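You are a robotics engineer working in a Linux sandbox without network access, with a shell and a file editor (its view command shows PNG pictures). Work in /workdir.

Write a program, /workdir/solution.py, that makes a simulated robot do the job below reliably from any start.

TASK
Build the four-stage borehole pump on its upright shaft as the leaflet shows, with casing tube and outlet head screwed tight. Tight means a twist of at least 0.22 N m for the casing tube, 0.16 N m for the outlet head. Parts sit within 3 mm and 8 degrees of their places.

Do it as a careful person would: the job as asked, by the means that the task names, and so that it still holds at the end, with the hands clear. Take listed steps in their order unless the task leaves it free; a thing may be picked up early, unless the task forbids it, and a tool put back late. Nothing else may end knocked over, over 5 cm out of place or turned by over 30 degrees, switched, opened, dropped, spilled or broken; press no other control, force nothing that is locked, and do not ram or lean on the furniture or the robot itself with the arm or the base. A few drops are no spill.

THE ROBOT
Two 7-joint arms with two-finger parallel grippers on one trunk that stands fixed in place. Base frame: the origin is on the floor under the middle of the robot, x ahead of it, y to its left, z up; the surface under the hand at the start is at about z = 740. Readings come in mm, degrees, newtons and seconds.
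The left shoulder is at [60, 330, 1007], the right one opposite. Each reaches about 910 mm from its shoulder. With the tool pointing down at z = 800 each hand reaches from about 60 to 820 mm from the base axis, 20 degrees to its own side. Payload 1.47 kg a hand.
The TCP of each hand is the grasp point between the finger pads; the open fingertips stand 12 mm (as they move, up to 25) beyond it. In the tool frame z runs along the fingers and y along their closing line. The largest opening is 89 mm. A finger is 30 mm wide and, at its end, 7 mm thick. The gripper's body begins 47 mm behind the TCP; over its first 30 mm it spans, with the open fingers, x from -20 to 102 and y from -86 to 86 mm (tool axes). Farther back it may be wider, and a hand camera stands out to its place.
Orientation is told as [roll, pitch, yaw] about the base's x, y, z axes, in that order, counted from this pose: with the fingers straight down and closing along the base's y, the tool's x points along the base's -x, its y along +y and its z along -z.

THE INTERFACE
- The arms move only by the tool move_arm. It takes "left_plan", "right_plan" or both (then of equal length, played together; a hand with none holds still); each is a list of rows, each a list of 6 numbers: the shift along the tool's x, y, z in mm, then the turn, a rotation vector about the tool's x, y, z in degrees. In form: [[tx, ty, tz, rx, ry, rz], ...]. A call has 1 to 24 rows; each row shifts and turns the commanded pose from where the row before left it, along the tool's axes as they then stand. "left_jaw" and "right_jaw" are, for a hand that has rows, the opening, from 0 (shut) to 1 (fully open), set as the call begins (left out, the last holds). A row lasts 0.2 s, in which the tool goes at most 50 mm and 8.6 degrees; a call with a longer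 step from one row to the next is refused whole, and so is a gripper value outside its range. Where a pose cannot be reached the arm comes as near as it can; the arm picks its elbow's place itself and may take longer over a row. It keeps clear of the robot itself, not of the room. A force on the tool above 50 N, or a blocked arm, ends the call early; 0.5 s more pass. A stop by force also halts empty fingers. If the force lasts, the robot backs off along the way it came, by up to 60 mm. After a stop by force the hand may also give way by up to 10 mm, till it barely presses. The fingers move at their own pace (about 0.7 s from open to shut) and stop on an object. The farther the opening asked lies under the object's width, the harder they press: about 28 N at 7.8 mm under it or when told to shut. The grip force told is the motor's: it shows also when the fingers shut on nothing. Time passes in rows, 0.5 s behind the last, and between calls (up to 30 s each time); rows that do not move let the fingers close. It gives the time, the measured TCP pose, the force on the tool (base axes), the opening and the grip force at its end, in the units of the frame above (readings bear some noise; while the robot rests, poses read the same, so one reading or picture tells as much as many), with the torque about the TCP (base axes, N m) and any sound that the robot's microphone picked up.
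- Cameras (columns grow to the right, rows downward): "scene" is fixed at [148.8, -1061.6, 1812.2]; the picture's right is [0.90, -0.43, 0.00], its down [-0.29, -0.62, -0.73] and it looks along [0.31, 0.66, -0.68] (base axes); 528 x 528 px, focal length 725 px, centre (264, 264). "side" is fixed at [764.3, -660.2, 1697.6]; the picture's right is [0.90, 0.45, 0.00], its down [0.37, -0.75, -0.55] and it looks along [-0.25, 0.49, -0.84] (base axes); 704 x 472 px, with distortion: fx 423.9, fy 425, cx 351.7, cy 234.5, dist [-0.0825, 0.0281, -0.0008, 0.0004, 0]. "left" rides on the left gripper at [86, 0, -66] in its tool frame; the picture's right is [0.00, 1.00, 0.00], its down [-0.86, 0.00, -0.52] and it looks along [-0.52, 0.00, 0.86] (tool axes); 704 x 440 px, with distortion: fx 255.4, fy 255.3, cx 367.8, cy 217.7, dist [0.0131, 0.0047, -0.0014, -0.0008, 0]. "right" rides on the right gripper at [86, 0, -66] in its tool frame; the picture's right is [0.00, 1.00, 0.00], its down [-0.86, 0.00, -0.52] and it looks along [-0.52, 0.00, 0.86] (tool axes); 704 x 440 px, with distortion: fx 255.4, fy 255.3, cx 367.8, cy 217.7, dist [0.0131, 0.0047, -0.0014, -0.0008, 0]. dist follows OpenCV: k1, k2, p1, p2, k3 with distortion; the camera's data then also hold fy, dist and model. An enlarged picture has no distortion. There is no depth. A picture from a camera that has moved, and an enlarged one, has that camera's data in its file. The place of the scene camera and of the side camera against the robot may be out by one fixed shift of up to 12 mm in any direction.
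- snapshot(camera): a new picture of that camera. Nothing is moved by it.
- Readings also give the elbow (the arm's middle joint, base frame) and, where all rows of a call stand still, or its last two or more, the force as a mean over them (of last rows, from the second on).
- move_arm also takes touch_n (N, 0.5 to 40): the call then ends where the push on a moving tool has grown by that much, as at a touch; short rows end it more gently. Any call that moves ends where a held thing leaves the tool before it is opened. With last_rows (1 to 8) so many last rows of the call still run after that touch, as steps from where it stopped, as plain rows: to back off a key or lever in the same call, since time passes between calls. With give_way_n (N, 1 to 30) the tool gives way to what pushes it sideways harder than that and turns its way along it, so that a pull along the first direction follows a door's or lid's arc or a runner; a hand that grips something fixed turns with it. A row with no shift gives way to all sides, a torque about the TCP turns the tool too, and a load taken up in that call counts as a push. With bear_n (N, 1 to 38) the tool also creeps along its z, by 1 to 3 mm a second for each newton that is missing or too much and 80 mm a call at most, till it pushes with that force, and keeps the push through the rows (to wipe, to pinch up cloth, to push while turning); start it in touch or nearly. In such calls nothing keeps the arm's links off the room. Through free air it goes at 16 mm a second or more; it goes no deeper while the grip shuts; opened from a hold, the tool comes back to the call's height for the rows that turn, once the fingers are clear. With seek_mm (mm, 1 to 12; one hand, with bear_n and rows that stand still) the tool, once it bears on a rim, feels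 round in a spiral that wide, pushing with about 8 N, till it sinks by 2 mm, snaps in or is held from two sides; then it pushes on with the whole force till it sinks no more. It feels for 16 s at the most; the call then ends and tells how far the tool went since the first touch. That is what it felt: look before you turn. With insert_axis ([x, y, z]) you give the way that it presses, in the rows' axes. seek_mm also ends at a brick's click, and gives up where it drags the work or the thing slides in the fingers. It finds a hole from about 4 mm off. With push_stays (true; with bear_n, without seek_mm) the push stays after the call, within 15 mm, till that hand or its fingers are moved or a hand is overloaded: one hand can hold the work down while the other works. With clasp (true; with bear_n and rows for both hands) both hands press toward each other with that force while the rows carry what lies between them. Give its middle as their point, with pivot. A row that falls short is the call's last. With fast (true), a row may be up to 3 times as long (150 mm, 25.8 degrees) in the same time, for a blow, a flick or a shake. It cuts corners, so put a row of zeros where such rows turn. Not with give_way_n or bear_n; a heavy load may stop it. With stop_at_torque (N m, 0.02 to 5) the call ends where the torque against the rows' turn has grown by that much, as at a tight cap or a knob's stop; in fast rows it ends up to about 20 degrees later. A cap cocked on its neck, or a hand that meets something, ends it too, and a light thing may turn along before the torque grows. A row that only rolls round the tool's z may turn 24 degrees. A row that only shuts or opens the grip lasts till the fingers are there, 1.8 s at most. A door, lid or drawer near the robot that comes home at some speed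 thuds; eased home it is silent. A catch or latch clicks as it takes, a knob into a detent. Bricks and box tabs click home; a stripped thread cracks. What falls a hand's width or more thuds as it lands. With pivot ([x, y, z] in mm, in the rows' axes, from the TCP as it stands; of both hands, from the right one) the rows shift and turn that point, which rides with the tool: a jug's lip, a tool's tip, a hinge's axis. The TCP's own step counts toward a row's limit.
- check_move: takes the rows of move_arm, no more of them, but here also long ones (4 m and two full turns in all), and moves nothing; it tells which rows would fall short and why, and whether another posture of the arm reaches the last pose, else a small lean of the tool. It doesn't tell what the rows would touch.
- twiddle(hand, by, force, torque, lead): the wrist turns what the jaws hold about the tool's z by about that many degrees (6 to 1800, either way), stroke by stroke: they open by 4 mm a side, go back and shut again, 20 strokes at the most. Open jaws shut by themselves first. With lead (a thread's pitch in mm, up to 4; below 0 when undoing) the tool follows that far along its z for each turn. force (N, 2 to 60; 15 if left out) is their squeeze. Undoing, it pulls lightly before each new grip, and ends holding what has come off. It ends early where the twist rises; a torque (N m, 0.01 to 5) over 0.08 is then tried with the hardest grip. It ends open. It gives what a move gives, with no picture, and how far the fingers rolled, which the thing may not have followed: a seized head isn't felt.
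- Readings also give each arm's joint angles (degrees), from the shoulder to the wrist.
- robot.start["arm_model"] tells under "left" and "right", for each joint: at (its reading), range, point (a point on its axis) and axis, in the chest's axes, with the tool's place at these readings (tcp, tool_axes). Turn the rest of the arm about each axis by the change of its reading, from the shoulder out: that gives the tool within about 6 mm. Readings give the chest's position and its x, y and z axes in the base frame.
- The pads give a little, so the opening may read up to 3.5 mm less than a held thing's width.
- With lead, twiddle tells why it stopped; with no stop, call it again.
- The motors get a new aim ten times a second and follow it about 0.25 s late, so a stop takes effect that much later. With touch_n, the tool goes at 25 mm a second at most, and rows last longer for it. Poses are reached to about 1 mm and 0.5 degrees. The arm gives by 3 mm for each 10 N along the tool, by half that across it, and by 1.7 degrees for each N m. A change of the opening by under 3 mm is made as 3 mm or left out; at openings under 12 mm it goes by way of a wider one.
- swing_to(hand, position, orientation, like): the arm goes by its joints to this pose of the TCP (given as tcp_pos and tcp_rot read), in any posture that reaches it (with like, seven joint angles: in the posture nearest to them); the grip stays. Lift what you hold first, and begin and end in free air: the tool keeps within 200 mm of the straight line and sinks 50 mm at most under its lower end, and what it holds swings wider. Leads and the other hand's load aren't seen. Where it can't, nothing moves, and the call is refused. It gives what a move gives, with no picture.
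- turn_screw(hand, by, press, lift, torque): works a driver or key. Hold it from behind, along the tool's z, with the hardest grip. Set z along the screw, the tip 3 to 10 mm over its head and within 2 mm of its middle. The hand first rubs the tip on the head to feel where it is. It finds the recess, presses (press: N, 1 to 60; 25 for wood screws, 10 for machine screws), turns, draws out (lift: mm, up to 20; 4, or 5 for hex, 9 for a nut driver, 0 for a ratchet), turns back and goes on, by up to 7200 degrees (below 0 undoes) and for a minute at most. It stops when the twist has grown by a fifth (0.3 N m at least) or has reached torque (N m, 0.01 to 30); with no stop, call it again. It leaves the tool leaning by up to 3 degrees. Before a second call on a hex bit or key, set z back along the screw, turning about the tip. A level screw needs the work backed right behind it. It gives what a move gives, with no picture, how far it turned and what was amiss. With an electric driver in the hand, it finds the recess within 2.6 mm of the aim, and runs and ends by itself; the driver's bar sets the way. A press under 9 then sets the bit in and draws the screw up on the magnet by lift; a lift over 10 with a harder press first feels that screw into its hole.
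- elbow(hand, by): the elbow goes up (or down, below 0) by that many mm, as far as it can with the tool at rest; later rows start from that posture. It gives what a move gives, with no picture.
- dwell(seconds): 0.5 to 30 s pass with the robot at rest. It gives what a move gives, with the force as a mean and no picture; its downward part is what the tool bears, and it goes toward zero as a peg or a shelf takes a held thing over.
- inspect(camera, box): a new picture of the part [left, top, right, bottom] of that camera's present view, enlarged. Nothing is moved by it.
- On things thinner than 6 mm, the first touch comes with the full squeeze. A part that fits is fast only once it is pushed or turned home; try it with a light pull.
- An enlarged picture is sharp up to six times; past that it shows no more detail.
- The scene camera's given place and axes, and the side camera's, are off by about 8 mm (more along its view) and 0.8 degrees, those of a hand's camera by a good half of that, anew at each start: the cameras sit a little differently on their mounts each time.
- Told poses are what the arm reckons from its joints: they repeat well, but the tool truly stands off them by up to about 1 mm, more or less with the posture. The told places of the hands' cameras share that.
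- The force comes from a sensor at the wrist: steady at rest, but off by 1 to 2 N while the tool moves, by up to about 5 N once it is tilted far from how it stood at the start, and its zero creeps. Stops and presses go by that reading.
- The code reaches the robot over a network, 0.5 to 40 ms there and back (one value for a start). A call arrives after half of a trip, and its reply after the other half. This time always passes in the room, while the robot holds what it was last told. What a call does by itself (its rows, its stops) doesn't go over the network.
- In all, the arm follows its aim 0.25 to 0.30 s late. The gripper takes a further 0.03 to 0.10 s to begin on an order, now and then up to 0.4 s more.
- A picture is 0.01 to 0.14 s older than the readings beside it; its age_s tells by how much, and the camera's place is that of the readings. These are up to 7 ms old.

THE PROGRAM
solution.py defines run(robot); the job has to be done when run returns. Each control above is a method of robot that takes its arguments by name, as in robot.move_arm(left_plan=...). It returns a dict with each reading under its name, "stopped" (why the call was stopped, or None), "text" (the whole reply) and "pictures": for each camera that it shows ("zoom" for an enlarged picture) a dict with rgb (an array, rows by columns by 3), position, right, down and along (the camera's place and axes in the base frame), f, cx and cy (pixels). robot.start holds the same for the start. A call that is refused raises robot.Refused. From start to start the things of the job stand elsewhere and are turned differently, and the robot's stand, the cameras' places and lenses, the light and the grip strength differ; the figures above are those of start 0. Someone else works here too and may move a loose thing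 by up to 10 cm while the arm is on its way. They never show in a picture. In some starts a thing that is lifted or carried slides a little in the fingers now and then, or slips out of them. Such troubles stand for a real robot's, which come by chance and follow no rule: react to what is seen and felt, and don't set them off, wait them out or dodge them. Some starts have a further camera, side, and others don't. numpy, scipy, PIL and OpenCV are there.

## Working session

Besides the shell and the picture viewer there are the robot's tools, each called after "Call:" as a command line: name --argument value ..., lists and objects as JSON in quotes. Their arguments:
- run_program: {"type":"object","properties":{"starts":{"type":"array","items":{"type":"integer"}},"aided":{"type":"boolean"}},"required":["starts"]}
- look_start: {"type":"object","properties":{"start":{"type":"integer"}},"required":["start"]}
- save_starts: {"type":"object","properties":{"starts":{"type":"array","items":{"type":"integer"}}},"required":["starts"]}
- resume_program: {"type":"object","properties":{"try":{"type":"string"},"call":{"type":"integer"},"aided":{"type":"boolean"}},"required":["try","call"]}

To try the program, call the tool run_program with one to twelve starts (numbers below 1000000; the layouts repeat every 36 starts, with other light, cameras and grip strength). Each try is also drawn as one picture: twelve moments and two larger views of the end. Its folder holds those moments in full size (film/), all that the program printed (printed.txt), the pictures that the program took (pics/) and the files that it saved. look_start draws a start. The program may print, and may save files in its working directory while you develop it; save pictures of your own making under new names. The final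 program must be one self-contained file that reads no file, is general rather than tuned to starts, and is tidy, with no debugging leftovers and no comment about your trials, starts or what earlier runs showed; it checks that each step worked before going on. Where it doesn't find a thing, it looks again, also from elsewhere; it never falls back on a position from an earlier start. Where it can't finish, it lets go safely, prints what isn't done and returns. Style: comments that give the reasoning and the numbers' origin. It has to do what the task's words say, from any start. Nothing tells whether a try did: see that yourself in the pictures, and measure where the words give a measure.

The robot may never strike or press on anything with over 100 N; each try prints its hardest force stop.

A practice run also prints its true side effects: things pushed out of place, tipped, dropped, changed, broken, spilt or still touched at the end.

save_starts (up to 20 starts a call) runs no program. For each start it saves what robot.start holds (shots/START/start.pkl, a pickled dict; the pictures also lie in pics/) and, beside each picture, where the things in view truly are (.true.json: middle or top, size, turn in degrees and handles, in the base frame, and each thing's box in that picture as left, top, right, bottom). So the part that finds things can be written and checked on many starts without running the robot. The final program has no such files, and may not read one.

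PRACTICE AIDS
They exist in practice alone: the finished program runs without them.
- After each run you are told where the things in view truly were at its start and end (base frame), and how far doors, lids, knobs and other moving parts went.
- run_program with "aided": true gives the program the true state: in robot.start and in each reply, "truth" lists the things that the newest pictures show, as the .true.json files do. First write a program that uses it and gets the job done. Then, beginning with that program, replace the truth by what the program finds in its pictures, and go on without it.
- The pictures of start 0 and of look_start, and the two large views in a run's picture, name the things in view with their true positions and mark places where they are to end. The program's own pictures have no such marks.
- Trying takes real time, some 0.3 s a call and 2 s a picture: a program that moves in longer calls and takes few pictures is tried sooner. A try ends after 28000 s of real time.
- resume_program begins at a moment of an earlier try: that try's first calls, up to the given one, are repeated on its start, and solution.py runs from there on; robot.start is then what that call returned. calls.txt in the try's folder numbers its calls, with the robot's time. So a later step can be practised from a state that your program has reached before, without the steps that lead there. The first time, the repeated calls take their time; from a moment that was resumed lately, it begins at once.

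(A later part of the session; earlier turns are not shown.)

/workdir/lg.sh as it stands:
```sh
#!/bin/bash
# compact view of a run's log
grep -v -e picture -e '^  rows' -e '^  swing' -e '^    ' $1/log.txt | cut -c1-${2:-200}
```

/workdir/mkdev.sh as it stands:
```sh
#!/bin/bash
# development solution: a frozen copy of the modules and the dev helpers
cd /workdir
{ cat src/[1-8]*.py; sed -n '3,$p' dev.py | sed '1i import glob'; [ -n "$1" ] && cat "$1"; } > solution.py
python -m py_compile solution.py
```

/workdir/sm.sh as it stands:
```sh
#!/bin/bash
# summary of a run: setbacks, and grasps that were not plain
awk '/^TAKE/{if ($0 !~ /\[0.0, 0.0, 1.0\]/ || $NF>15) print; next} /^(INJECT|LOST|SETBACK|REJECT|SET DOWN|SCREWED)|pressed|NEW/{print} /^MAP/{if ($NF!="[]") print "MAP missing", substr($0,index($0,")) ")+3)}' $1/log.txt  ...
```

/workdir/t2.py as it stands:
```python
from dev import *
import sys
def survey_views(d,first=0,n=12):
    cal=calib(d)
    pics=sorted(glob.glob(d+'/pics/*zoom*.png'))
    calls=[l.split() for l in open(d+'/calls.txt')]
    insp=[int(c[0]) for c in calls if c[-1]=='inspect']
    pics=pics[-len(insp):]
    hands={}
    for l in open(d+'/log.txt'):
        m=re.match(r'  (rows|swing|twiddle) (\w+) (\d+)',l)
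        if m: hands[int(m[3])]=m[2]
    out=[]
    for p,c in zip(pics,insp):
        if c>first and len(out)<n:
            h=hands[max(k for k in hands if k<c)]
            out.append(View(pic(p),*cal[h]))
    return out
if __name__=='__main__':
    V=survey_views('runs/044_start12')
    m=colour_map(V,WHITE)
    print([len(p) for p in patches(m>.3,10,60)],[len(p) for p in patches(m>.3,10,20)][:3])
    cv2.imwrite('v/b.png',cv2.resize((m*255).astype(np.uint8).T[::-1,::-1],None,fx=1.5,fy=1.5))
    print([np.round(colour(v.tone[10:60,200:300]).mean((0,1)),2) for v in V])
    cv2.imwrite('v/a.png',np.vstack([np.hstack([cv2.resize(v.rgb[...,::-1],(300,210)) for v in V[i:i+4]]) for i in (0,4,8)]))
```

Call:
resume_program --try "053_start15" --call 57

```text
start 15: the program ran to its end; ended at 260 s after 88 calls; force stops 0; side effects: none; picture: runs/055_start15/film.png
truly, at the start (base frame, mm): strainer ring middle [763.0, -9.0, 753.0], turned 35.0 degrees; thrust spacer middle [502.0, -243.0, 746.0], turned 31.0 degrees; stage cup middle [510.0, 153.0, 748.0], turned -168.0 degrees; stage impeller middle [388.0, 19.0, 750.0], turned -33.0 degrees; stage diffuser middle [756.0, -104.0, 746.0], turned -153.0 degrees; stage cup middle [442.0, -94.0, 748.0], turned -25.0 degrees; stage impeller middle [741.0, -225.0, 750.0], turned -120.0 degrees; stage diffuser middle [640.0, -247.0, 746.0], turned 125.0 degrees; stage cup middle [696.0, 109.0, 748.0], turned -160.0 degrees; stage impeller middle [323.0, -212.0, 750.0], turned -22.0 degrees; stage diffuser middle [532.0, -509.0, 746.0], turned 97.0 degrees; stage cup middle [556.0, 229.0, 748.0], turned 94.0 degrees; stage impeller middle [402.0, -321.0, 750.0], turned 45.0 degrees; stage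 diffuser middle [572.0, -383.0, 746.0], turned 69.0 degrees; bearing sleeve middle [787.0, 154.0, 745.0], turned -168.0 degrees; bearing spider middle [598.0, 43.0, 749.0], turned 55.0 degrees
truly, at the end (base frame, mm): strainer ring middle [566.0, -110.0, 775.0], turned 36.0 degrees; thrust spacer middle [565.0, -110.0, 794.0], turned -131.0 degrees; stage cup middle [510.0, 153.0, 748.0], turned -168.0 degrees; stage impeller middle [388.0, 19.0, 750.0], turned -33.0 degrees; stage diffuser middle [756.0, -104.0, 746.0], turned -153.0 degrees; stage cup middle [442.0, -94.0, 748.0], turned -25.0 degrees; stage impeller middle [741.0, -225.0, 750.0], turned -120.0 degrees; stage diffuser middle [640.0, -247.0, 746.0], turned 125.0 degrees; stage cup middle [696.0, 109.0, 748.0], turned -160.0 degrees; stage impeller middle [323.0, -212.0, 750.0], turned -22.0 degrees; stage diffuser middle [532.0, -509.0, 746.0], turned 97.0 degrees; stage cup middle [556.0, 229.0, 748.0], turned 94.0 degrees; stage impeller middle [402.0, -321.0, 750.0], turned 45.0 degrees; stage diffuser middle [572.0, -383.0, 746.0], turned 69.0 degrees; bearing sleeve middle [787.0, 154.0, 745.0], turned -168.0 degrees; bearing spider middle [598.0, 43.0, 749.0], turned 55.0 degrees
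The pump is built; casing tube and outlet head are tight.
```

Call:
resume_program --try "053_start14" --call 511

```text
start 14: the program ran to its end; ended at 1997 s after 545 calls; force stops 0; side effects: none; picture: runs/056_start14/film.png
truly, at the start (base frame, mm): strainer ring middle [588.0, 410.0, 753.0], turned -34.0 degrees; thrust spacer middle [672.0, -74.0, 746.0], turned -134.0 degrees; stage cup middle [325.0, 183.0, 748.0], turned 163.0 degrees; stage impeller middle [745.0, 61.0, 750.0], turned -109.0 degrees; stage diffuser middle [478.0, -61.0, 746.0], turned 122.0 degrees; stage cup middle [618.0, 118.0, 748.0], turned -65.0 degrees; stage impeller middle [445.0, -294.0, 750.0], turned 96.0 degrees; stage diffuser middle [683.0, -393.0, 746.0], turned 147.0 degrees; stage cup middle [691.0, 257.0, 748.0], turned -38.0 degrees; stage impeller middle [528.0, -341.0, 750.0], turned -175.0 degrees; stage diffuser middle [444.0, -169.0, 746.0], turned 53.0 degrees; stage cup middle [581.0, 239.0, 748.0], turned 146.0 degrees; stage impeller middle [563.0, -222.0, 750.0], turned -2.0 degrees; stage diffuser middle [730.0, -225.0, 746.0], turned -129.0 degrees; bearing sleeve middle [496.0, 68.0, 745.0], turned 161.0 degrees; bearing spider middle [700.0, -137.0, 749.0], turned -173.0 degrees
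truly, at the end (base frame, mm): strainer ring middle [565.0, -11.0, 775.0], turned -74.0 degrees; thrust spacer middle [565.0, -10.0, 794.0], turned -134.0 degrees; stage cup middle [325.0, 183.0, 748.0], turned 163.0 degrees; stage impeller middle [685.0, 24.0, 750.0], turned -107.0 degrees; stage diffuser middle [496.0, 210.0, 746.0], turned -109.0 degrees; stage cup middle [624.0, 114.0, 748.0], turned -66.0 degrees; stage impeller middle [565.0, -10.0, 812.0], turned 90.0 degrees; stage diffuser middle [528.0, -102.0, 746.0], turned 104.0 degrees; stage cup middle [566.0, -11.0, 827.0], turned -68.0 degrees; stage impeller middle [528.0, -341.0, 750.0], turned -175.0 degrees; stage diffuser middle [565.0, -10.0, 838.0], turned -83.0 degrees; stage cup middle [565.0, -10.0, 805.0], turned 126.0 degrees; stage impeller middle [565.0, -10.0, 834.0], turned 30.0 degrees; stage diffuser middle [566.0, -10.0, 816.0], turned -100.0 degrees; bearing sleeve middle [496.0, 68.0, 745.0], turned 161.0 degrees; bearing spider middle [700.0, -137.0, 749.0], turned -173.0 degrees
fit the stage diffuser: it is not in its place
fit the stage diffuser: it slipped out of the fingers
The pump is built; casing tube and outlet head are tight.
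```

Call:
resume_program --try "053_start3" --call 984

```text
start 3: the program ran to its end; ended at 2801 s after 802 calls; force stops 0; side effects: bore head is still touched; picture: runs/057_start3/film.png
truly, at the start (base frame, mm): strainer ring middle [351.0, 223.0, 753.0], turned -139.0 degrees; thrust spacer middle [496.0, 77.0, 746.0], turned -161.0 degrees; stage cup middle [765.0, 254.0, 748.0], turned 66.0 degrees; stage impeller middle [480.0, -34.0, 750.0], turned 76.0 degrees; stage diffuser middle [529.0, -113.0, 746.0], turned 26.0 degrees; stage cup middle [534.0, 435.0, 748.0], turned 6.0 degrees; stage impeller middle [870.0, -147.0, 750.0], turned 151.0 degrees; stage diffuser middle [382.0, -206.0, 746.0], turned -86.0 degrees; stage cup middle [429.0, 107.0, 748.0], turned 34.0 degrees; stage impeller middle [320.0, 17.0, 750.0], turned 147.0 degrees; stage diffuser middle [596.0, -3.0, 746.0], turned -131.0 degrees; stage cup middle [641.0, 245.0, 748.0], turned -52.0 degrees; stage impeller middle [401.0, 1.0, 750.0], turned 52.0 degrees; stage diffuser middle [817.0, -257.0, 746.0], turned 136.0 degrees; bearing sleeve middle [737.0, 155.0, 745.0], turned -37.0 degrees; bearing spider middle [667.0, 104.0, 749.0], turned -68.0 degrees
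truly, at the end (base frame, mm): strainer ring middle [564.0, 90.0, 775.0], turned -160.0 degrees; thrust spacer middle [566.0, 90.0, 794.0], turned 179.0 degrees; stage cup middle [566.0, 90.0, 805.0], turned 43.0 degrees; stage impeller middle [565.0, 90.0, 811.0], turned 89.0 degrees; stage diffuser middle [565.0, 90.0, 860.0], turned 43.0 degrees; stage cup middle [566.0, 90.0, 849.0], turned -13.0 degrees; stage impeller middle [565.0, 90.0, 833.0], turned -150.0 degrees; stage diffuser middle [565.0, 90.0, 838.0], turned -56.0 degrees; stage cup middle [565.0, 90.0, 871.0], turned -172.0 degrees; stage impeller middle [565.0, 90.0, 877.0], turned 150.0 degrees; stage diffuser middle [565.0, 90.0, 881.0], turned -37.0 degrees; stage cup middle [565.0, 90.0, 827.0], turned -67.0 degrees; stage impeller middle [565.0, 90.0, 855.0], turned 30.0 degrees; stage diffuser middle [565.0, 90.0, 816.0], turned 156.0 degrees; bearing sleeve middle [565.0, 90.0, 893.0], turned -88.0 degrees; bearing spider middle [565.0, 90.0, 894.0], turned -29.0 degrees
fit the outlet head: it is not in its place
fit the outlet head: it is not in its place
fit the outlet head: it is not in its place
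fit the outlet head: it is not in its place
fit the outlet head: it is not in its place
fit the outlet head: it is not in its place
fit the outlet head: it is not in its place
fit the outlet head: it is not in its place
fit the outlet head: it is not in its place
fit the outlet head: it is not in its place
Not done: fit the outlet head, tighten the outlet head
```

```bash
cd /workdir && sed -i 's/\^(INJECT|LOST/^(NUDGE|INJECT|LOST/' sm.sh; for d in 055_start15 056_start14; do echo == $d; ./sm.sh runs/$d 170; done; echo; ./lg.sh runs/057_start3 220 | head -32
```

```text
== 055_start15
TAKE thrust spacer [740.02, -366.68] [0.36, 0.93, 0] right h 249.17 lean 0.0 32.6 33.51
SET DOWN thrust spacer 13.28 [660, -340] 177.0 [0.32, -0.39, 0.87]
== 056_start14
MAP missing ['stage diffuser']
MAP missing ['stage diffuser']
MAP missing ['stage diffuser']
  pressed stage diffuser True -8.35
SETBACK fit the stage diffuser it is not in its place
MAP missing ['stage diffuser']
MAP missing ['stage diffuser']
MAP missing ['stage diffuser']
NUDGE stage diffuser [555.19, 82.08] right [0.5, 0.87, 0] [0.6, -0.35, -0.72] 23.53
MAP missing ['stage diffuser']
MAP missing ['stage diffuser']
MAP missing ['stage diffuser']
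NUDGE stage diffuser [576.38, 130.16] left [0.5, 0.87, 0] [-0.09, -0.15, -0.98] -11.42
MAP missing ['stage diffuser']
MAP missing ['stage diffuser']
MAP missing ['stage diffuser']
NUDGE stage diffuser [582.64, 186.68] left [0, 1, 0] [0, -0.69, -0.72] -25.46
MAP missing ['stage diffuser']
MAP missing ['stage diffuser']
MAP missing ['stage diffuser']
NUDGE stage diffuser [544.1, 189.6] left [-1, 0, 0] [0.09, -0.15, -0.98] -12.59
TAKE stage diffuser [574.37, 226.35] [0, 0, -1] left h 255.0 lean 62.0 70 35.45
SET DOWN stage diffuser 29.3 [600, 260] 75.0 [0.25, 0.93, 0.26]
LOST left [564.2, 138.9, 945.2] 0.0
SETBACK fit the stage diffuser it slipped out of the fingers

  leaflet 996
  traces outlet head 0
  lying outlet head
MAP [565.0, 91.14, 740.0] (array([834.39, 129.46, 740.  ]), np.float64(-1.0)) ['outlet head']
  leaflet 978
  traces outlet head 0
  lying outlet head
MAP [565.0, 91.14, 740.0] (array([834.39, 129.46, 740.  ]), np.float64(-1.0)) ['outlet head']
  leaflet 978
  traces outlet head 1 [176.25, -360.27, 740.0, 19.98]
  lying outlet head [177.41, -359.41, 96.65, 0.4]
MAP [565.0, 91.14, 740.0] (array([834.39, 129.46, 740.  ]), np.float64(-1.0)) ['outlet head']
CHECKPOINT 19fi 1002
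  axis right [-1.78, -0.48, 0.0] 30.37 0.9
  pressed outlet head False -22.03
SETBACK fit the outlet head it is not in its place
  leaflet 996
  traces outlet head 0
  lying outlet head
MAP [565.0, 91.14, 740.0] (array([835.14, 126.72, 740.  ]), np.float64(-0.5)) ['outlet head']
  leaflet 959
  traces outlet head 0
  lying outlet head
MAP [565.0, 91.14, 740.0] (array([834.12, 124.73, 740.  ]), np.float64(-0.5)) ['outlet head']
  leaflet 959
  traces outlet head 1 [176.0, -358.63, 740.0, 20.52]
  lying outlet head [178.08, -359.06, 98.28, 0.4]
MAP [565.0, 91.14, 740.0] (array([834.12, 124.73, 740.  ]), np.float64(-0.5)) ['outlet head']
  axis right [-1.37, -1.0, 0.0] 30.37 0.94
  pressed outlet head False -22.13
SETBACK fit the outlet head it is not in its place
  leaflet 998
```

View /workdir/runs/057_start3/film.png

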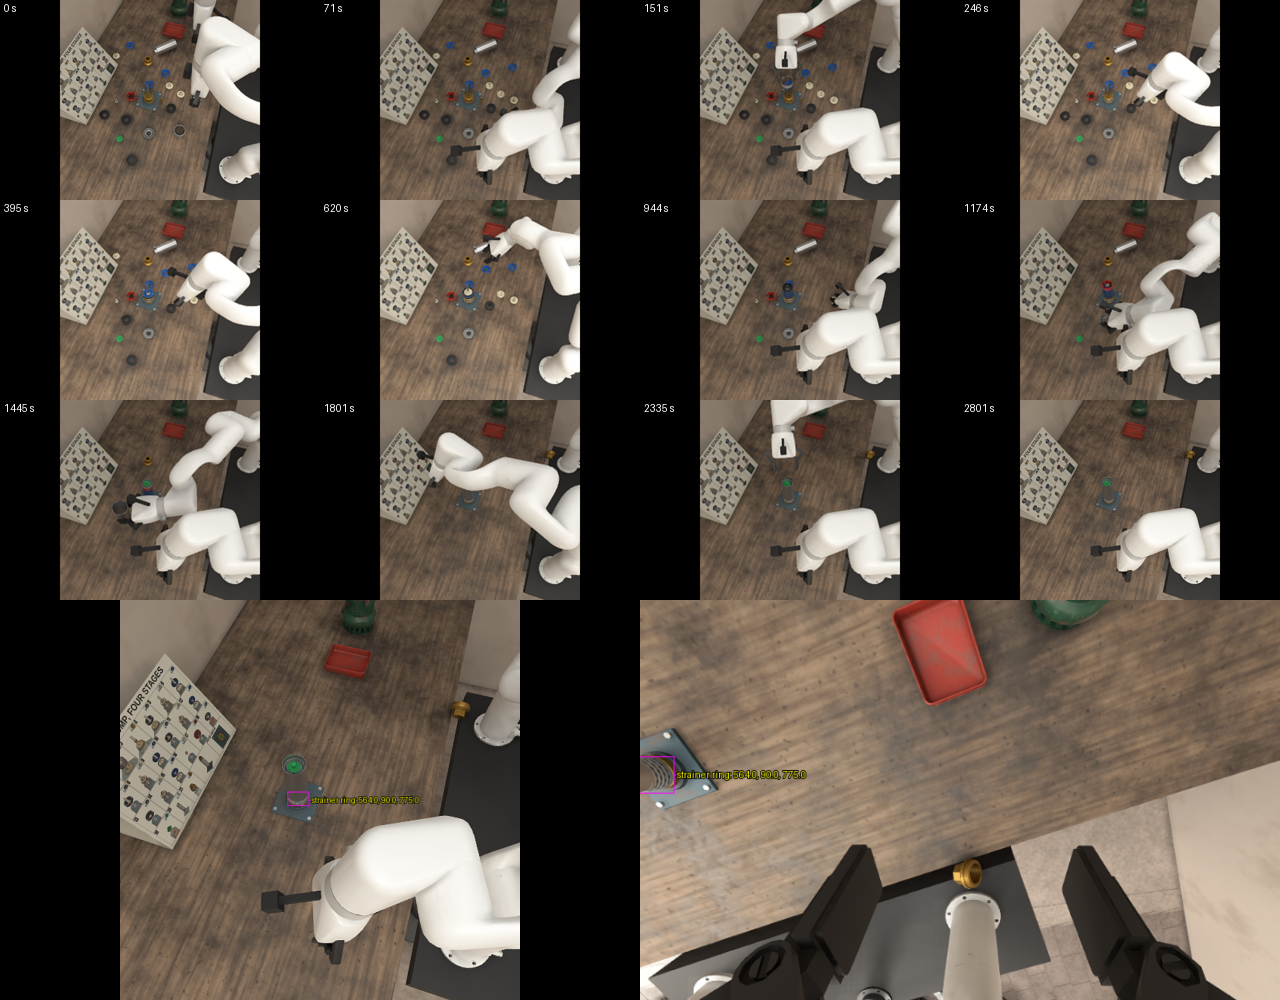

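```bash
cd /workdir && grep -e traces -e NUDGE -e lying -e "^    stage diffuser" runs/056_start14/log.txt | cut -c1-230 | head -60; cat t10.py
```

```text
  traces stage diffuser 1 [554.61, 81.66, 740.0, 15.94]
  lying stage diffuser [566.5, 100.78, -158.2, 0.27]
  traces casing tube 4 [818.6, -5.58, 740.0, 6.61] [349.59, -336.44, 740.0, 3.9] [320.57, 69.78, 740.0, 2.35] [312.91, 9.7, 740.0, 2.13]
  lying casing tube [351.75, -333.97, 107.28, 0.72] [845.51, 6.7, 85.64, 0.2]
    stage diffuser [528.39, -100.93, 740.0] 0.93 [0.0, 0.0, 1.0]
    stage diffuser [526.02, 118.46, 740.0] 0.9 [0.0, 0.0, 1.0]
  traces stage diffuser 1 [554.93, 81.96, 740.0, 15.61]
  lying stage diffuser
  traces casing tube 2 [821.86, 72.59, 740.0, 6.13] [348.43, -334.74, 740.0, 3.72]
  lying casing tube [351.7, -334.0, 107.32, 0.7] [849.27, 83.83, 85.64, 0.29]
    stage diffuser [528.21, -101.09, 740.0] 0.92 [0.0, 0.0, 1.0]
    stage diffuser [526.13, 118.86, 740.0] 0.9 [0.0, 0.0, 1.0]
  traces stage diffuser 1 [554.93, 81.96, 740.0, 15.61]
  lying stage diffuser
  traces casing tube 4 [821.86, 72.59, 740.0, 6.13] [349.96, -333.95, 740.0, 3.63] [-120.29, -192.87, 740.0, 3.11] [-120.87, 183.34, 740.0, 2.88]
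  lying casing tube [351.56, -334.01, 107.37, 0.65] [849.27, 83.83, 85.64, 0.29]
    stage diffuser [528.21, -101.09, 740.0] 0.92 [0.0, 0.0, 1.0]
    stage diffuser [526.13, 118.86, 740.0] 0.9 [0.0, 0.0, 1.0]
  traces stage diffuser 1 [555.19, 82.03, 740.0, 16.12]
  lying stage diffuser [566.8, 99.87, -158.63, 0.26]
  traces casing tube 3 [818.5, -3.99, 740.0, 6.75] [349.21, -333.61, 740.0, 3.98] [287.07, 30.9, 740.0, 2.69]
  lying casing tube [351.8, -333.86, 107.14, 0.72] [845.91, 5.82, 85.64, 0.2]
    stage diffuser [528.71, -100.92, 740.0] 0.93 [0.0, 0.0, 1.0]
    stage diffuser [526.14, 118.73, 740.0] 0.89 [0.0, 0.0, 1.0]
  traces stage diffuser 1 [555.19, 82.08, 740.0, 15.56]
  lying stage diffuser
  traces casing tube 2 [821.77, 71.48, 740.0, 6.08] [347.9, -330.71, 740.0, 3.74]
  lying casing tube [351.73, -333.8, 107.09, 0.7] [849.17, 84.2, 85.64, 0.29]
    stage diffuser [528.25, -100.44, 740.0] 0.93 [0.0, 0.0, 1.0]
    stage diffuser [526.25, 119.06, 740.0] 0.89 [0.0, 0.0, 1.0]
  traces stage diffuser 1 [555.19, 82.08, 740.0, 15.56]
  lying stage diffuser
  traces casing tube 3 [821.77, 71.48, 740.0, 6.08] [348.82, -331.97, 740.0, 3.71] [-120.21, -192.8, 740.0, 3.03]
  lying casing tube [351.6, -334.0, 107.18, 0.65] [849.17, 84.2, 85.64, 0.29]
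    stage diffuser [528.25, -100.44, 740.0] 0.93 [0.0, 0.0, 1.0]
    stage diffuser [526.25, 119.06, 740.0] 0.89 [0.0, 0.0, 1.0]
NUDGE stage diffuser [555.19, 82.08, 740.0] right [0.5, 0.87, 0.0] [0.6, -0.35, -0.72] 23.53
  traces stage diffuser 1 [576.41, 130.34, 740.0, 15.23]
  lying stage diffuser [577.97, 139.62, -137.18, 0.27]
  traces casing tube 2 [818.66, -4.28, 740.0, 6.79] [348.07, -332.44, 740.0, 4.1]
  lying casing tube [351.78, -334.17, 107.14, 0.72] [845.88, 6.95, 85.64, 0.2]
    stage diffuser [528.83, -101.12, 740.0] 0.93 [0.0, 0.0, 1.0]
    stage diffuser [533.27, 141.66, 740.0] 0.9 [0.0, 0.0, 1.0]
  traces stage diffuser 1 [576.38, 130.16, 740.0, 15.87]
  lying stage diffuser [578.44, 141.11, -133.91, 0.22]
  traces casing tube 2 [822.38, 45.3, 740.0, 6.06] [347.21, -330.91, 740.0, 3.83]
  lying casing tube [351.78, -334.12, 107.09, 0.7] [849.79, 33.39, 94.36, 0.25]
    stage diffuser [528.56, -101.86, 740.0] 0.92 [0.0, 0.0, 1.0]
    stage diffuser [533.57, 142.67, 740.0] 0.9 [0.0, 0.0, 1.0]
  traces stage diffuser 1 [576.38, 130.16, 740.0, 15.87]
  lying stage diffuser [578.44, 141.11, -133.91, 0.22]
  traces casing tube 4 [822.38, 45.3, 740.0, 6.06] [348.39, -333.06, 740.0, 3.75] [-121.03, 171.56, 740.0, 3.19] [-120.2, -193.84, 740.0, 3.1]
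  lying casing tube [351.72, -334.17, 107.14, 0.64] [849.79, 33.39, 94.36, 0.25]
    stage diffuser [528.56, -101.86, 740.0] 0.92 [0.0, 0.0, 1.0]
    stage diffuser [533.57, 142.67, 740.0] 0.9 [0.0, 0.0, 1.0]
NUDGE stage diffuser [576.38, 130.16, 740.0] left [0.5, 0.87, 0.0] [-0.09, -0.15, -0.98] -11.42
  traces stage diffuser 1 [582.77, 186.99, 740.0, 14.0]
  lying stage diffuser [592.22, 187.49, 179.31, 0.25]
  traces casing tube 2 [818.57, -3.72, 740.0, 6.7] [347.29, -331.87, 740.0, 4.14]
  lying casing tube [351.55, -333.9, 107.18, 0.72] [845.91, 6.22, 85.64, 0.21]
"""crops of the last survey pictures round a place"""
from t2 import *
import sys
d=sys.argv[1];p=np.array([float(sys.argv[2]),float(sys.argv[3]),748]);n=int(sys.argv[4]) if len(sys.argv)>4 else 24
ims=[]
for f in sorted(glob.glob(d+'/pics/*zoom.png'),key=lambda f:int(os.path.basename(f).split('_')[0]))[-n:]:
    v=load(f)
    if v.shows(p,15):
        c=v.project(p);h=int(55/v.pixel_size(p));M=np.array([[100/h,0,100-c[0]*100/h],[0,100/h,100-c[1]*100/h]])
        ims.append(cv2.warpAffine(v.rgb[...,::-1],M,(200,200),flags=cv2.INTER_CUBIC))
ims=(ims+[ims[0]*0]*6)[:6];cv2.imwrite(sys.argv[5] if len(sys.argv)>5 else 'v/a.png',np.hstack(ims))
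```

```bash
cd /workdir && ./mkdev.sh && rm -rf src_v4 && cp -r src src_v4 && nproc
```

```text
2
```

Call:
run_program --starts '[0,11,12,16,17,18,19,14]'

```text
start 0: the program ran to its end; ended at 799 s after 417 calls; force stops 0; side effects: none; picture: runs/058_start0/film.png
truly, at the start (base frame, mm): strainer ring middle [465.0, -4.0, 753.0], turned -54.0 degrees; thrust spacer middle [765.0, 145.0, 746.0], turned -2.0 degrees; stage cup middle [673.0, -111.0, 748.0], turned 96.0 degrees; stage impeller middle [682.0, -193.0, 750.0], turned 100.0 degrees; stage diffuser middle [410.0, -97.0, 746.0], turned 165.0 degrees; stage cup middle [636.0, 167.0, 748.0], turned -103.0 degrees; stage impeller middle [660.0, -33.0, 750.0], turned 37.0 degrees; stage diffuser middle [787.0, -406.0, 746.0], turned -4.0 degrees; stage cup middle [337.0, 139.0, 748.0], turned 57.0 degrees; stage impeller middle [500.0, -272.0, 750.0], turned 70.0 degrees; stage diffuser middle [770.0, -204.0, 746.0], turned 54.0 degrees; stage cup middle [665.0, 263.0, 748.0], turned -99.0 degrees; stage impeller middle [367.0, -234.0, 750.0], turned 150.0 degrees; stage diffuser middle [554.0, -164.0, 746.0], turned -37.0 degrees; bearing sleeve middle [457.0, 83.0, 745.0], turned -76.0 degrees; bearing spider middle [718.0, 349.0, 749.0], turned -159.0 degrees
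truly, at the end (base frame, mm): strainer ring middle [566.0, -61.0, 775.0], turned -54.0 degrees; thrust spacer middle [565.0, -60.0, 794.0], turned -12.0 degrees; stage cup middle [565.0, -60.0, 827.0], turned 93.0 degrees; stage impeller middle [565.0, -60.0, 833.0], turned 150.0 degrees; stage diffuser middle [565.0, -60.0, 881.0], turned 176.0 degrees; stage cup middle [565.0, -60.0, 805.0], turned -122.0 degrees; stage impeller middle [565.0, -60.0, 855.0], turned 30.0 degrees; stage diffuser middle [565.0, -60.0, 816.0], turned 13.0 degrees; stage cup middle [565.0, -60.0, 871.0], turned 28.0 degrees; stage impeller middle [565.0, -60.0, 811.0], turned 91.0 degrees; stage diffuser middle [565.0, -60.0, 838.0], turned 54.0 degrees; stage cup middle [565.0, -60.0, 849.0], turned -130.0 degrees; stage impeller middle [565.0, -60.0, 877.0], turned 150.0 degrees; stage diffuser middle [565.0, -60.0, 860.0], turned -46.0 degrees; bearing sleeve middle [565.0, -60.0, 893.0], turned -90.0 degrees; bearing spider middle [565.0, -59.0, 894.0], turned 173.0 degrees
The pump is built; casing tube and outlet head are tight.

start 11: the program ran to its end; ended at 1386 s after 599 calls; force stops 0; side effects: none; picture: runs/058_start11/film.png
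truly, at the start (base frame, mm): strainer ring middle [465.0, 137.0, 753.0], turned -129.0 degrees; thrust spacer middle [590.0, 188.0, 746.0], turned 79.0 degrees; stage cup middle [499.0, 43.0, 748.0], turned 88.0 degrees; stage impeller middle [621.0, -187.0, 750.0], turned 53.0 degrees; stage diffuser middle [556.0, -106.0, 746.0], turned -84.0 degrees; stage cup middle [789.0, 357.0, 748.0], turned 111.0 degrees; stage impeller middle [674.0, -83.0, 750.0], turned 7.0 degrees; stage diffuser middle [487.0, -228.0, 746.0], turned -164.0 degrees; stage cup middle [499.0, 366.0, 748.0], turned 102.0 degrees; stage impeller middle [862.0, -216.0, 750.0], turned -164.0 degrees; stage diffuser middle [780.0, 98.0, 746.0], turned -12.0 degrees; stage cup middle [765.0, -57.0, 748.0], turned -46.0 degrees; stage impeller middle [724.0, -309.0, 750.0], turned -94.0 degrees; stage diffuser middle [763.0, -189.0, 746.0], turned -35.0 degrees; bearing sleeve middle [531.0, -35.0, 745.0], turned -135.0 degrees; bearing spider middle [781.0, 220.0, 749.0], turned -149.0 degrees
truly, at the end (base frame, mm): strainer ring middle [616.0, 40.0, 775.0], turned -139.0 degrees; thrust spacer middle [615.0, 39.0, 794.0], turned 68.0 degrees; stage cup middle [615.0, 40.0, 871.0], turned 96.0 degrees; stage impeller middle [615.0, 40.0, 811.0], turned 90.0 degrees; stage diffuser middle [615.0, 40.0, 881.0], turned -70.0 degrees; stage cup middle [615.0, 40.0, 827.0], turned 71.0 degrees; stage impeller middle [615.0, 40.0, 833.0], turned 30.0 degrees; stage diffuser middle [615.0, 40.0, 860.0], turned -160.0 degrees; stage cup middle [615.0, 40.0, 849.0], turned 94.0 degrees; stage impeller middle [615.0, 40.0, 855.0], turned 91.0 degrees; stage diffuser middle [615.0, 40.0,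 816.0], turned -21.0 degrees; stage cup middle [615.0, 40.0, 805.0], turned -26.0 degrees; stage impeller middle [615.0, 40.0, 877.0], turned -26.0 degrees; stage diffuser middle [615.0, 40.0, 838.0], turned -15.0 degrees; bearing sleeve middle [615.0, 40.0, 893.0], turned -150.0 degrees; bearing spider middle [615.0, 40.0, 894.0], turned -144.0 degrees
fit the thrust spacer: it is not where it was
The head finds no thread, so the tube is upside down
The pump is built; casing tube and outlet head are tight.

start 12: the program ran to its end; ended at 979 s after 529 calls; force stops 0; side effects: none; picture: runs/058_start12/film.png
truly, at the start (base frame, mm): strainer ring middle [772.0, 382.0, 753.0], turned 140.0 degrees; thrust spacer middle [526.0, -158.0, 746.0], turned 102.0 degrees; stage cup middle [544.0, 420.0, 748.0], turned -180.0 degrees; stage impeller middle [585.0, 128.0, 750.0], turned 128.0 degrees; stage diffuser middle [815.0, -114.0, 746.0], turned -2.0 degrees; stage cup middle [638.0, -49.0, 748.0], turned -118.0 degrees; stage impeller middle [718.0, 68.0, 750.0], turned -88.0 degrees; stage diffuser middle [463.0, -259.0, 746.0], turned 130.0 degrees; stage cup middle [690.0, 284.0, 748.0], turned -166.0 degrees; stage impeller middle [471.0, -49.0, 750.0], turned -111.0 degrees; stage diffuser middle [798.0, -30.0, 746.0], turned -21.0 degrees; stage cup middle [464.0, 279.0, 748.0], turned -94.0 degrees; stage impeller middle [546.0, -217.0, 750.0], turned -154.0 degrees; stage diffuser middle [726.0, -197.0, 746.0], turned 81.0 degrees; bearing sleeve middle [618.0, 198.0, 745.0], turned -56.0 degrees; bearing spider middle [451.0, 103.0, 749.0], turned -75.0 degrees
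truly, at the end (base frame, mm): strainer ring middle [616.0, 40.0, 775.0], turned 131.0 degrees; thrust spacer middle [615.0, 40.0, 794.0], turned 122.0 degrees; stage cup middle [615.0, 40.0, 871.0], turned 163.0 degrees; stage impeller middle [615.0, 40.0, 855.0], turned 90.0 degrees; stage diffuser middle [615.0, 40.0, 860.0], turned 9.0 degrees; stage cup middle [615.0, 40.0, 827.0], turned -119.0 degrees; stage impeller middle [615.0, 40.0, 833.0], turned -90.0 degrees; stage diffuser middle [615.0, 40.0, 838.0], turned 159.0 degrees; stage cup middle [615.0, 40.0, 849.0], turned 173.0 degrees; stage impeller middle [615.0, 40.0, 877.0], turned -90.0 degrees; stage diffuser middle [616.0, 40.0, 816.0], turned 7.0 degrees; stage cup middle [616.0, 40.0, 805.0], turned -114.0 degrees; stage impeller middle [615.0, 40.0, 811.0], turned -90.0 degrees; stage diffuser middle [615.0, 40.0, 881.0], turned 120.0 degrees; bearing sleeve middle [615.0, 39.0, 893.0], turned -67.0 degrees; bearing spider middle [615.0, 40.0, 894.0], turned -95.0 degrees
fit the stage impeller: it is not where it was
fit the stage diffuser: it slipped out of the fingers
fit the outlet head: it slipped out of the fingers
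The pump is built; casing tube and outlet head are tight.

start 16: the program ran to its end; ended at 813 s after 424 calls; force stops 0; side effects: none; picture: runs/058_start16/film.png
truly, at the start (base frame, mm): strainer ring middle [736.0, 146.0, 753.0], turned -93.0 degrees; thrust spacer middle [417.0, -246.0, 746.0], turned 75.0 degrees; stage cup middle [625.0, 130.0, 748.0], turned -59.0 degrees; stage impeller middle [545.0, -143.0, 750.0], turned 130.0 degrees; stage diffuser middle [494.0, -373.0, 746.0], turned 14.0 degrees; stage cup middle [755.0, 257.0, 748.0], turned 139.0 degrees; stage impeller middle [766.0, -90.0, 750.0], turned -80.0 degrees; stage diffuser middle [586.0, -442.0, 746.0], turned -175.0 degrees; stage cup middle [555.0, 270.0, 748.0], turned 59.0 degrees; stage impeller middle [747.0, -481.0, 750.0], turned -56.0 degrees; stage diffuser middle [677.0, -131.0, 746.0], turned -51.0 degrees; stage cup middle [385.0, -3.0, 748.0], turned -104.0 degrees; stage impeller middle [782.0, -337.0, 750.0], turned 131.0 degrees; stage diffuser middle [730.0, -2.0, 746.0], turned 100.0 degrees; bearing sleeve middle [420.0, -65.0, 745.0], turned 137.0 degrees; bearing spider middle [447.0, -148.0, 749.0], turned -31.0 degrees
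truly, at the end (base frame, mm): strainer ring middle [565.0, -60.0, 775.0], turned -122.0 degrees; thrust spacer middle [565.0, -61.0, 794.0], turned 95.0 degrees; stage cup middle [565.0, -60.0, 827.0], turned -80.0 degrees; stage impeller middle [565.0, -60.0, 877.0], turned 150.0 degrees; stage diffuser middle [566.0, -60.0, 882.0], turned 14.0 degrees; stage cup middle [565.0, -60.0, 849.0], turned 99.0 degrees; stage impeller middle [565.0, -60.0, 811.0], turned -30.0 degrees; stage diffuser middle [565.0, -60.0, 860.0], turned -136.0 degrees; stage cup middle [565.0, -61.0, 805.0], turned 19.0 degrees; stage impeller middle [565.0, -60.0, 855.0], turned 30.0 degrees; stage diffuser middle [566.0, -60.0, 838.0], turned -51.0 degrees; stage cup middle [566.0, -60.0, 871.0], turned -81.0 degrees; stage impeller middle [565.0, -60.0, 833.0], turned -150.0 degrees; stage diffuser middle [565.0, -60.0, 816.0], turned 100.0 degrees; bearing sleeve middle [565.0, -60.0, 893.0], turned 139.0 degrees; bearing spider middle [565.0, -60.0, 894.0], turned -31.0 degrees
The pump is built; casing tube and outlet head are tight.

start 17: the program ran to its end; ended at 2984 s after 1362 calls; force stops 0; side effects: none; picture: runs/058_start17/film.png
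truly, at the start (base frame, mm): strainer ring middle [690.0, 18.0, 753.0], turned -179.0 degrees; thrust spacer middle [639.0, -111.0, 746.0], turned -20.0 degrees; stage cup middle [505.0, 234.0, 748.0], turned 128.0 degrees; stage impeller middle [329.0, -116.0, 750.0], turned 162.0 degrees; stage diffuser middle [695.0, -243.0, 746.0], turned 140.0 degrees; stage cup middle [378.0, 54.0, 748.0], turned 133.0 degrees; stage impeller middle [731.0, 227.0, 750.0], turned -160.0 degrees; stage diffuser middle [835.0, -186.0, 746.0], turned 169.0 degrees; stage cup middle [409.0, 184.0, 748.0], turned -103.0 degrees; stage impeller middle [464.0, -241.0, 750.0], turned 103.0 degrees; stage diffuser middle [783.0, -357.0, 746.0], turned 108.0 degrees; stage cup middle [413.0, 366.0, 748.0], turned -158.0 degrees; stage impeller middle [714.0, -55.0, 750.0], turned 167.0 degrees; stage diffuser middle [718.0, -144.0, 746.0], turned -150.0 degrees; bearing sleeve middle [553.0, 354.0, 745.0], turned 150.0 degrees; bearing spider middle [701.0, 388.0, 749.0], turned 97.0 degrees
truly, at the end (base frame, mm): strainer ring middle [565.0, 41.0, 775.0], turned -158.0 degrees; thrust spacer middle [639.0, -111.0, 746.0], turned -20.0 degrees; stage cup middle [505.0, 234.0, 748.0], turned 128.0 degrees; stage impeller middle [329.0, -116.0, 750.0], turned 162.0 degrees; stage diffuser middle [695.0, -243.0, 746.0], turned 140.0 degrees; stage cup middle [378.0, 54.0, 748.0], turned 133.0 degrees; stage impeller middle [731.0, 227.0, 750.0], turned -160.0 degrees; stage diffuser middle [835.0, -186.0, 746.0], turned 169.0 degrees; stage cup middle [409.0, 184.0, 748.0], turned -103.0 degrees; stage impeller middle [464.0, -241.0, 750.0], turned 103.0 degrees; stage diffuser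 middle [783.0, -357.0, 746.0], turned 108.0 degrees; stage cup middle [413.0, 366.0, 748.0], turned -158.0 degrees; stage impeller middle [714.0, -55.0, 750.0], turned 167.0 degrees; stage diffuser middle [718.0, -144.0, 746.0], turned -150.0 degrees; bearing sleeve middle [553.0, 354.0, 745.0], turned 150.0 degrees; bearing spider middle [701.0, 388.0, 749.0], turned 97.0 degrees
The strainer ring has not gone home
take off the strainer ring: the fingers have not closed on it
fit the strainer ring: it cannot be reached
fit the strainer ring: it cannot be reached
fit the strainer ring: it cannot be reached
fit the strainer ring: it cannot be reached
fit the strainer ring: it cannot be reached
The strainer ring has not gone home
take off the strainer ring: the fingers have not closed on it
The strainer ring has not gone home
take off the strainer ring: the fingers have not closed on it
The strainer ring has not gone home
take off the strainer ring: the fingers have not closed on it
The strainer ring has not gone home
take off the strainer ring: the fingers have not closed on it
fit the strainer ring: it cannot be reached
fit the strainer ring: it cannot be reached
The strainer ring has not gone home
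take off the strainer ring: the fingers have not closed on it
The strainer ring has not gone home
take off the strainer ring: the fingers have not closed on it
The strainer ring has not gone home
take off the strainer ring: the fingers have not closed on it
fit the strainer ring: it cannot be reached
The strainer ring has not gone home
take off the strainer ring: the fingers have not closed on it
Not done: fit the strainer ring, fit the thrust spacer, fit the stage cup, fit the stage impeller, fit the stage diffuser, fit the stage cup, fit the stage impeller, fit the stage diffuser, fit the stage cup, fit the stage impeller, fit the stage diffuser, fit the stage cup, fit the stage impeller, fit the stage diffuser, fit the bearing sleeve, fit the bearing spider, fit the valve seat, fit the poppet, fit the casing tube, tighten the casing tube, fit the outlet head, tighten the outlet head

start 18: the program ran to its end; ended at 806 s after 420 calls; force stops 0; side effects: none; picture: runs/058_start18/film.png
truly, at the start (base frame, mm): strainer ring middle [666.0, -69.0, 753.0], turned 12.0 degrees; thrust spacer middle [597.0, -287.0, 746.0], turned 35.0 degrees; stage cup middle [711.0, -168.0, 748.0], turned -75.0 degrees; stage impeller middle [377.0, -182.0, 750.0], turned 21.0 degrees; stage diffuser middle [318.0, -360.0, 746.0], turned 58.0 degrees; stage cup middle [558.0, -16.0, 748.0], turned 29.0 degrees; stage impeller middle [421.0, -391.0, 750.0], turned 14.0 degrees; stage diffuser middle [515.0, -403.0, 746.0], turned -17.0 degrees; stage cup middle [758.0, 37.0, 748.0], turned 30.0 degrees; stage impeller middle [471.0, -267.0, 750.0], turned -140.0 degrees; stage diffuser middle [619.0, -214.0, 746.0], turned -114.0 degrees; stage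 cup middle [611.0, 215.0, 748.0], turned -126.0 degrees; stage impeller middle [764.0, -251.0, 750.0], turned 11.0 degrees; stage diffuser middle [805.0, -371.0, 746.0], turned -162.0 degrees; bearing sleeve middle [545.0, -257.0, 745.0], turned 18.0 degrees; bearing spider middle [655.0, 108.0, 749.0], turned -14.0 degrees
truly, at the end (base frame, mm): strainer ring middle [565.0, -111.0, 775.0], turned 2.0 degrees; thrust spacer middle [565.0, -110.0, 794.0], turned 64.0 degrees; stage cup middle [565.0, -110.0, 849.0], turned -94.0 degrees; stage impeller middle [565.0, -110.0, 855.0], turned 31.0 degrees; stage diffuser middle [566.0, -110.0, 882.0], turned 174.0 degrees; stage cup middle [566.0, -110.0, 871.0], turned 30.0 degrees; stage impeller middle [565.0, -110.0, 877.0], turned 30.0 degrees; stage diffuser middle [565.0, -110.0, 860.0], turned -16.0 degrees; stage cup middle [565.0, -110.0, 827.0], turned 20.0 degrees; stage impeller middle [565.0, -110.0, 811.0], turned -149.0 degrees; stage diffuser middle [565.0, -110.0, 838.0], turned -102.0 degrees; stage cup middle [565.0, -110.0, 805.0], turned -156.0 degrees; stage impeller middle [565.0, -110.0, 833.0], turned 30.0 degrees; stage diffuser middle [565.0, -110.0, 816.0], turned -132.0 degrees; bearing sleeve middle [565.0, -110.0, 893.0], turned 23.0 degrees; bearing spider middle [566.0, -110.0, 894.0], turned -6.0 degrees
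The pump is built; casing tube and outlet head are tight.

start 19: the program ran to its end; ended at 876 s after 462 calls; force stops 0; side effects: none; picture: runs/058_start19/film.png
truly, at the start (base frame, mm): strainer ring middle [728.0, -12.0, 753.0], turned -94.0 degrees; thrust spacer middle [509.0, -194.0, 746.0], turned -81.0 degrees; stage cup middle [501.0, 121.0, 748.0], turned 95.0 degrees; stage impeller middle [417.0, -329.0, 750.0], turned -157.0 degrees; stage diffuser middle [402.0, -147.0, 746.0], turned -108.0 degrees; stage cup middle [613.0, 54.0, 748.0], turned -163.0 degrees; stage impeller middle [632.0, -242.0, 750.0], turned -13.0 degrees; stage diffuser middle [754.0, -262.0, 746.0], turned -174.0 degrees; stage cup middle [589.0, 142.0, 748.0], turned -82.0 degrees; stage impeller middle [648.0, -166.0, 750.0], turned -40.0 degrees; stage diffuser middle [370.0, -58.0, 746.0], turned -27.0 degrees; stage cup middle [732.0, 262.0, 748.0], turned 174.0 degrees; stage impeller middle [536.0, -282.0, 750.0], turned 23.0 degrees; stage diffuser middle [765.0, -162.0, 746.0], turned 44.0 degrees; bearing sleeve middle [396.0, -227.0, 745.0], turned -158.0 degrees; bearing spider middle [744.0, 103.0, 749.0], turned 48.0 degrees
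truly, at the end (base frame, mm): strainer ring middle [565.0, -111.0, 775.0], turned -114.0 degrees; thrust spacer middle [565.0, -110.0, 794.0], turned -91.0 degrees; stage cup middle [565.0, -110.0, 871.0], turned 86.0 degrees; stage impeller middle [565.0, -110.0, 833.0], turned -149.0 degrees; stage diffuser middle [566.0, -110.0, 860.0], turned -88.0 degrees; stage cup middle [565.0, -110.0, 849.0], turned -173.0 degrees; stage impeller middle [565.0, -110.0, 855.0], turned 30.0 degrees; stage diffuser middle [565.0, -110.0, 838.0], turned -164.0 degrees; stage cup middle [565.0, -110.0, 805.0], turned -81.0 degrees; stage impeller middle [565.0, -110.0, 877.0], turned -30.0 degrees; stage diffuser middle [565.0, -110.0, 882.0], turned -26.0 degrees; stage cup middle [565.0, -110.0, 827.0], turned 135.0 degrees; stage impeller middle [565.0, -110.0, 811.0], turned 30.0 degrees; stage diffuser middle [565.0, -110.0, 816.0], turned 64.0 degrees; bearing sleeve middle [565.0, -110.0, 893.0], turned -129.0 degrees; bearing spider middle [565.0, -110.0, 894.0], turned 18.0 degrees
fit the casing tube: it slipped out of the fingers
The pump is built; casing tube and outlet head are tight.

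start 14: the program ran to its end; ended at 911 s after 500 calls; force stops 0; side effects: none; picture: runs/058_start14/film.png
truly, at the start (base frame, mm): strainer ring middle [588.0, 410.0, 753.0], turned -34.0 degrees; thrust spacer middle [672.0, -74.0, 746.0], turned -134.0 degrees; stage cup middle [325.0, 183.0, 748.0], turned 163.0 degrees; stage impeller middle [745.0, 61.0, 750.0], turned -109.0 degrees; stage diffuser middle [478.0, -61.0, 746.0], turned 122.0 degrees; stage cup middle [618.0, 118.0, 748.0], turned -65.0 degrees; stage impeller middle [445.0, -294.0, 750.0], turned 96.0 degrees; stage diffuser middle [683.0, -393.0, 746.0], turned 147.0 degrees; stage cup middle [691.0, 257.0, 748.0], turned -38.0 degrees; stage impeller middle [528.0, -341.0, 750.0], turned -175.0 degrees; stage diffuser middle [444.0, -169.0, 746.0], turned 53.0 degrees; stage cup middle [581.0, 239.0, 748.0], turned 146.0 degrees; stage impeller middle [563.0, -222.0, 750.0], turned -2.0 degrees; stage diffuser middle [730.0, -225.0, 746.0], turned -129.0 degrees; bearing sleeve middle [496.0, 68.0, 745.0], turned 161.0 degrees; bearing spider middle [700.0, -137.0, 749.0], turned -173.0 degrees
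truly, at the end (base frame, mm): strainer ring middle [566.0, -10.0, 775.0], turned -78.0 degrees; thrust spacer middle [565.0, -10.0, 794.0], turned -134.0 degrees; stage cup middle [566.0, -10.0, 871.0], turned 133.0 degrees; stage impeller middle [565.0, -10.0, 811.0], turned -90.0 degrees; stage diffuser middle [565.0, -10.0, 881.0], turned 123.0 degrees; stage cup middle [565.0, -10.0, 827.0], turned -64.0 degrees; stage impeller middle [565.0, -10.0, 855.0], turned 90.0 degrees; stage diffuser middle [565.0, -10.0, 860.0], turned -163.0 degrees; stage cup middle [565.0, -10.0, 849.0], turned -68.0 degrees; stage impeller middle [565.0, -10.0, 877.0], turned 150.0 degrees; stage diffuser middle [566.0, -10.0, 838.0], turned 77.0 degrees; stage cup middle [565.0, -10.0, 805.0], turned 127.0 degrees; stage impeller middle [565.0, -10.0, 833.0], turned 30.0 degrees; stage diffuser middle [566.0, -10.0, 816.0], turned -100.0 degrees; bearing sleeve middle [565.0, -10.0, 893.0], turned 165.0 degrees; bearing spider middle [565.0, -10.0, 894.0], turned -161.0 degrees
fit the strainer ring: it slipped out of the fingers
fit the bearing spider: it is not where it was
The pump is built; casing tube and outlet head are tight.
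```

```bash
cd /workdir; grep -n -A32 "^TAKE strainer" runs/058_start17/log.txt | head -50 | cut -c1-190; for d in runs/058*; do echo $d $(grep -A25 "^TAKE strainer" $d/log.txt | grep -e placed -e PUT -e held -e pressed| head -4); done
```

```text
42:TAKE strainer ring [691.2, 16.97, 740.0] [0.0, 0.0, 1.0] right heading 82.5 lean 44.0 75 0.65
43-  swing left 29 68.1 0.18 tcp [379.8, 450.6, 1100.3] err [-0.2, 0.6, 0.3] j [-20, -39, 0, 133, 0, 71, -1] F [0.4, 0.0, -0.7] w 88.9  
44-  swing right 30 71.2 1.06 tcp [690.6, 10.2, 958.0] err [0.17, -0.87, 0.18] j [2, 39, 25, 79, 32, 48, -82] F [0.4, -0.1, -0.8] w 88.9  
45-  picture right [691.2, 16.97, 766.0] 45.5
46-  located [0.67, 1.48, 0.0] 0.96 True
47-  picture right [691.87, 18.45, 766.0] 110
48-  rows right 33 73.7 3 {'right_jaw': 0.8445945945945946} tcp [691.3, 12.7, 856.4] err [0.2, 0.14, 0.58] j [1, 48, 26, 82, 34, 38, -90] F [0.5, -0.4, -0.9] w 74.9  
49-  rows right 34 77.4 2 {'touch_n': 6.0} tcp [691.2, 12.3, 781.7] err [0.1, -0.26, 0.88] j [1, 56, 28, 81, 34, 33, -96] F [0.5, -0.2, -0.7] w 74.9  
50-  picture right [691.87, 18.45, 766.0] 39.5
51-  located [0.1, 0.69, 0.0] 0.85 True
52-  rows right 36 78.2 1 {} tcp [691.2, 13.5, 780.9] err [0.01, 0.25, 0.08] j [2, 56, 28, 81, 34, 33, -96] F [0.6, -0.2, -0.7] w 74.9  
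53-  rows right 37 79.9 1 {'right_jaw': 0.0} tcp [691.3, 13.4, 781.0] err [0.11, 0.15, 0.18] j [2, 56, 27, 81, 34, 33, -95] F [0.6, -0.2, -0.7] w 58.8  
54-  shut 58.8
55-  rows right 38 81.4 5 {} tcp [690.7, 13.1, 957.4] err [-0.49, -0.15, -0.64] j [1, 40, 26, 79, 30, 47, -81] F [0.5, 0.0, -1.4] w 58.8  
56-  carry 20.0 1.92
57-  rows right 39 82.8 3 {} tcp [578.3, -10.9, 953.5] err [0.46, -0.16, 0.5] j [-8, 28, 32, 97, 36, 58, -101] F [0.1, 0.1, -1.0] w 58.8  
58-  picture right [577.0, -5.19, 938.51] 39.5
59-  held [1.63, 0.25, 0.0] 0.6
60-  picture right [566.74, 39.33, 897.0] 15
61-  axis right [-0.7, 2.04, 0.0] -30.0 0.95
62-  rows right 42 84.0 2 {} tcp [566.0, 35.9, 950.2] err [0.34, 0.43, 0.2] j [-3, 29, 33, 96, 35, 54, -98] F [0.2, 0.0, -0.9] w 58.8  
63-  rows right 43 90.9 5 {'touch_n': 6.0} tcp [566.8, 35.7, 805.6] err [1.14, 0.23, 24.8] j [-2, 43, 32, 100, 36, 40, -109] F [0.3, -0.5, 0.2] w 58.8 TOUCH 
64-  down True 2.61 [1.14, 0.3, 24.61]
65-  picture right [567.18, 41.67, 790.61] 39.5
66-  held [-0.59, 0.05, 0.0] 0.51
67-  rows right 45 92.5 1 {} tcp [565.6, 35.1, 807.2] err [-0.65, -0.25, -1.4] j [-2, 43, 32, 100, 36, 40, -109] F [0.5, -0.1, -1.0] w 58.8  
68-  rows right 46 93.5 2 {} tcp [565.6, 35.2, 807.3] err [-0.65, -0.15, -1.3] j [-2, 43, 32, 100, 36, 40, -109] F [0.4, -0.1, -0.9] w 58.8  
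69-  rows right 47 94.2 1 {} tcp [565.7, 35.3, 808.5] err [-0.55, -0.05, -0.1] j [-2, 43, 32, 100, 36, 40, -108] F [0.5, -0.1, -1.1] w 58.8  
70-  rows right 48 95.4 1 {'touch_n': 6.0} tcp [566.2, 35.6, 805.4] err [-0.05, 0.25, 24.31] j [-2, 43, 32, 100, 36, 40, -109] F [0.3, -0.3, 0.0] w 58.8 TOUCH 
71-  down True 2.41 [-0.05, 0.25, 24.41]
72-  picture right [565.99, 41.61, 790.41] 39.5
73-  held [0.3, -0.2, 0.0] 0.52
74-  rows right 50 96.3 1 {} tcp [566.0, 35.7, 808.5] err [0.05, 0.15, 0.1] j [-2, 43, 32, 100, 36, 40, -108] F [0.2, -0.1, -1.1] w 58.8  
runs/058_start0 held [0.35, -0.05, 0.0] 0.8 PUT strainer ring 22.0 0.06
runs/058_start11 held [0.44, 0.05, 0.0] 0.78 PUT strainer ring 22.0 -0.01
runs/058_start12 held [-1.09, 1.04, 0.0] 0.83 PUT strainer ring 22.0 0.19
runs/058_start14 rows left 36 77.1 5 {} tcp [580.8, 404.5, 905.3] err [-0.24, -0.01, -51.9] j [16, 14, -4, 137, 71, -33, -37] F [0.6, 0.0, 0.1] w 0.0 stopped in row 4 (left hand): the held thing left the tool; the commanded pose is now the measured one EVENT 77.1 [580.8, 404.5, 905.3] stopped in row 4 (left hand): the held thing left the tool; the commanded pose is now the measured one [] held [-0.15, -1.83, 0.0] 0.82 PUT strainer ring 22.0 0.0
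runs/058_start16 held [0.25, -0.54, 0.0] 0.77 PUT strainer ring 22.0 0.01
runs/058_start17 held [1.63, 0.25, 0.0] 0.6 held [-0.59, 0.05, 0.0] 0.51
runs/058_start18 held [-0.84, 0.05, 0.0] 0.82 PUT strainer ring 22.0 0.01
runs/058_start19 held [-0.79, -0.35, 0.0] 0.77 PUT strainer ring 22.0 -0.0
```

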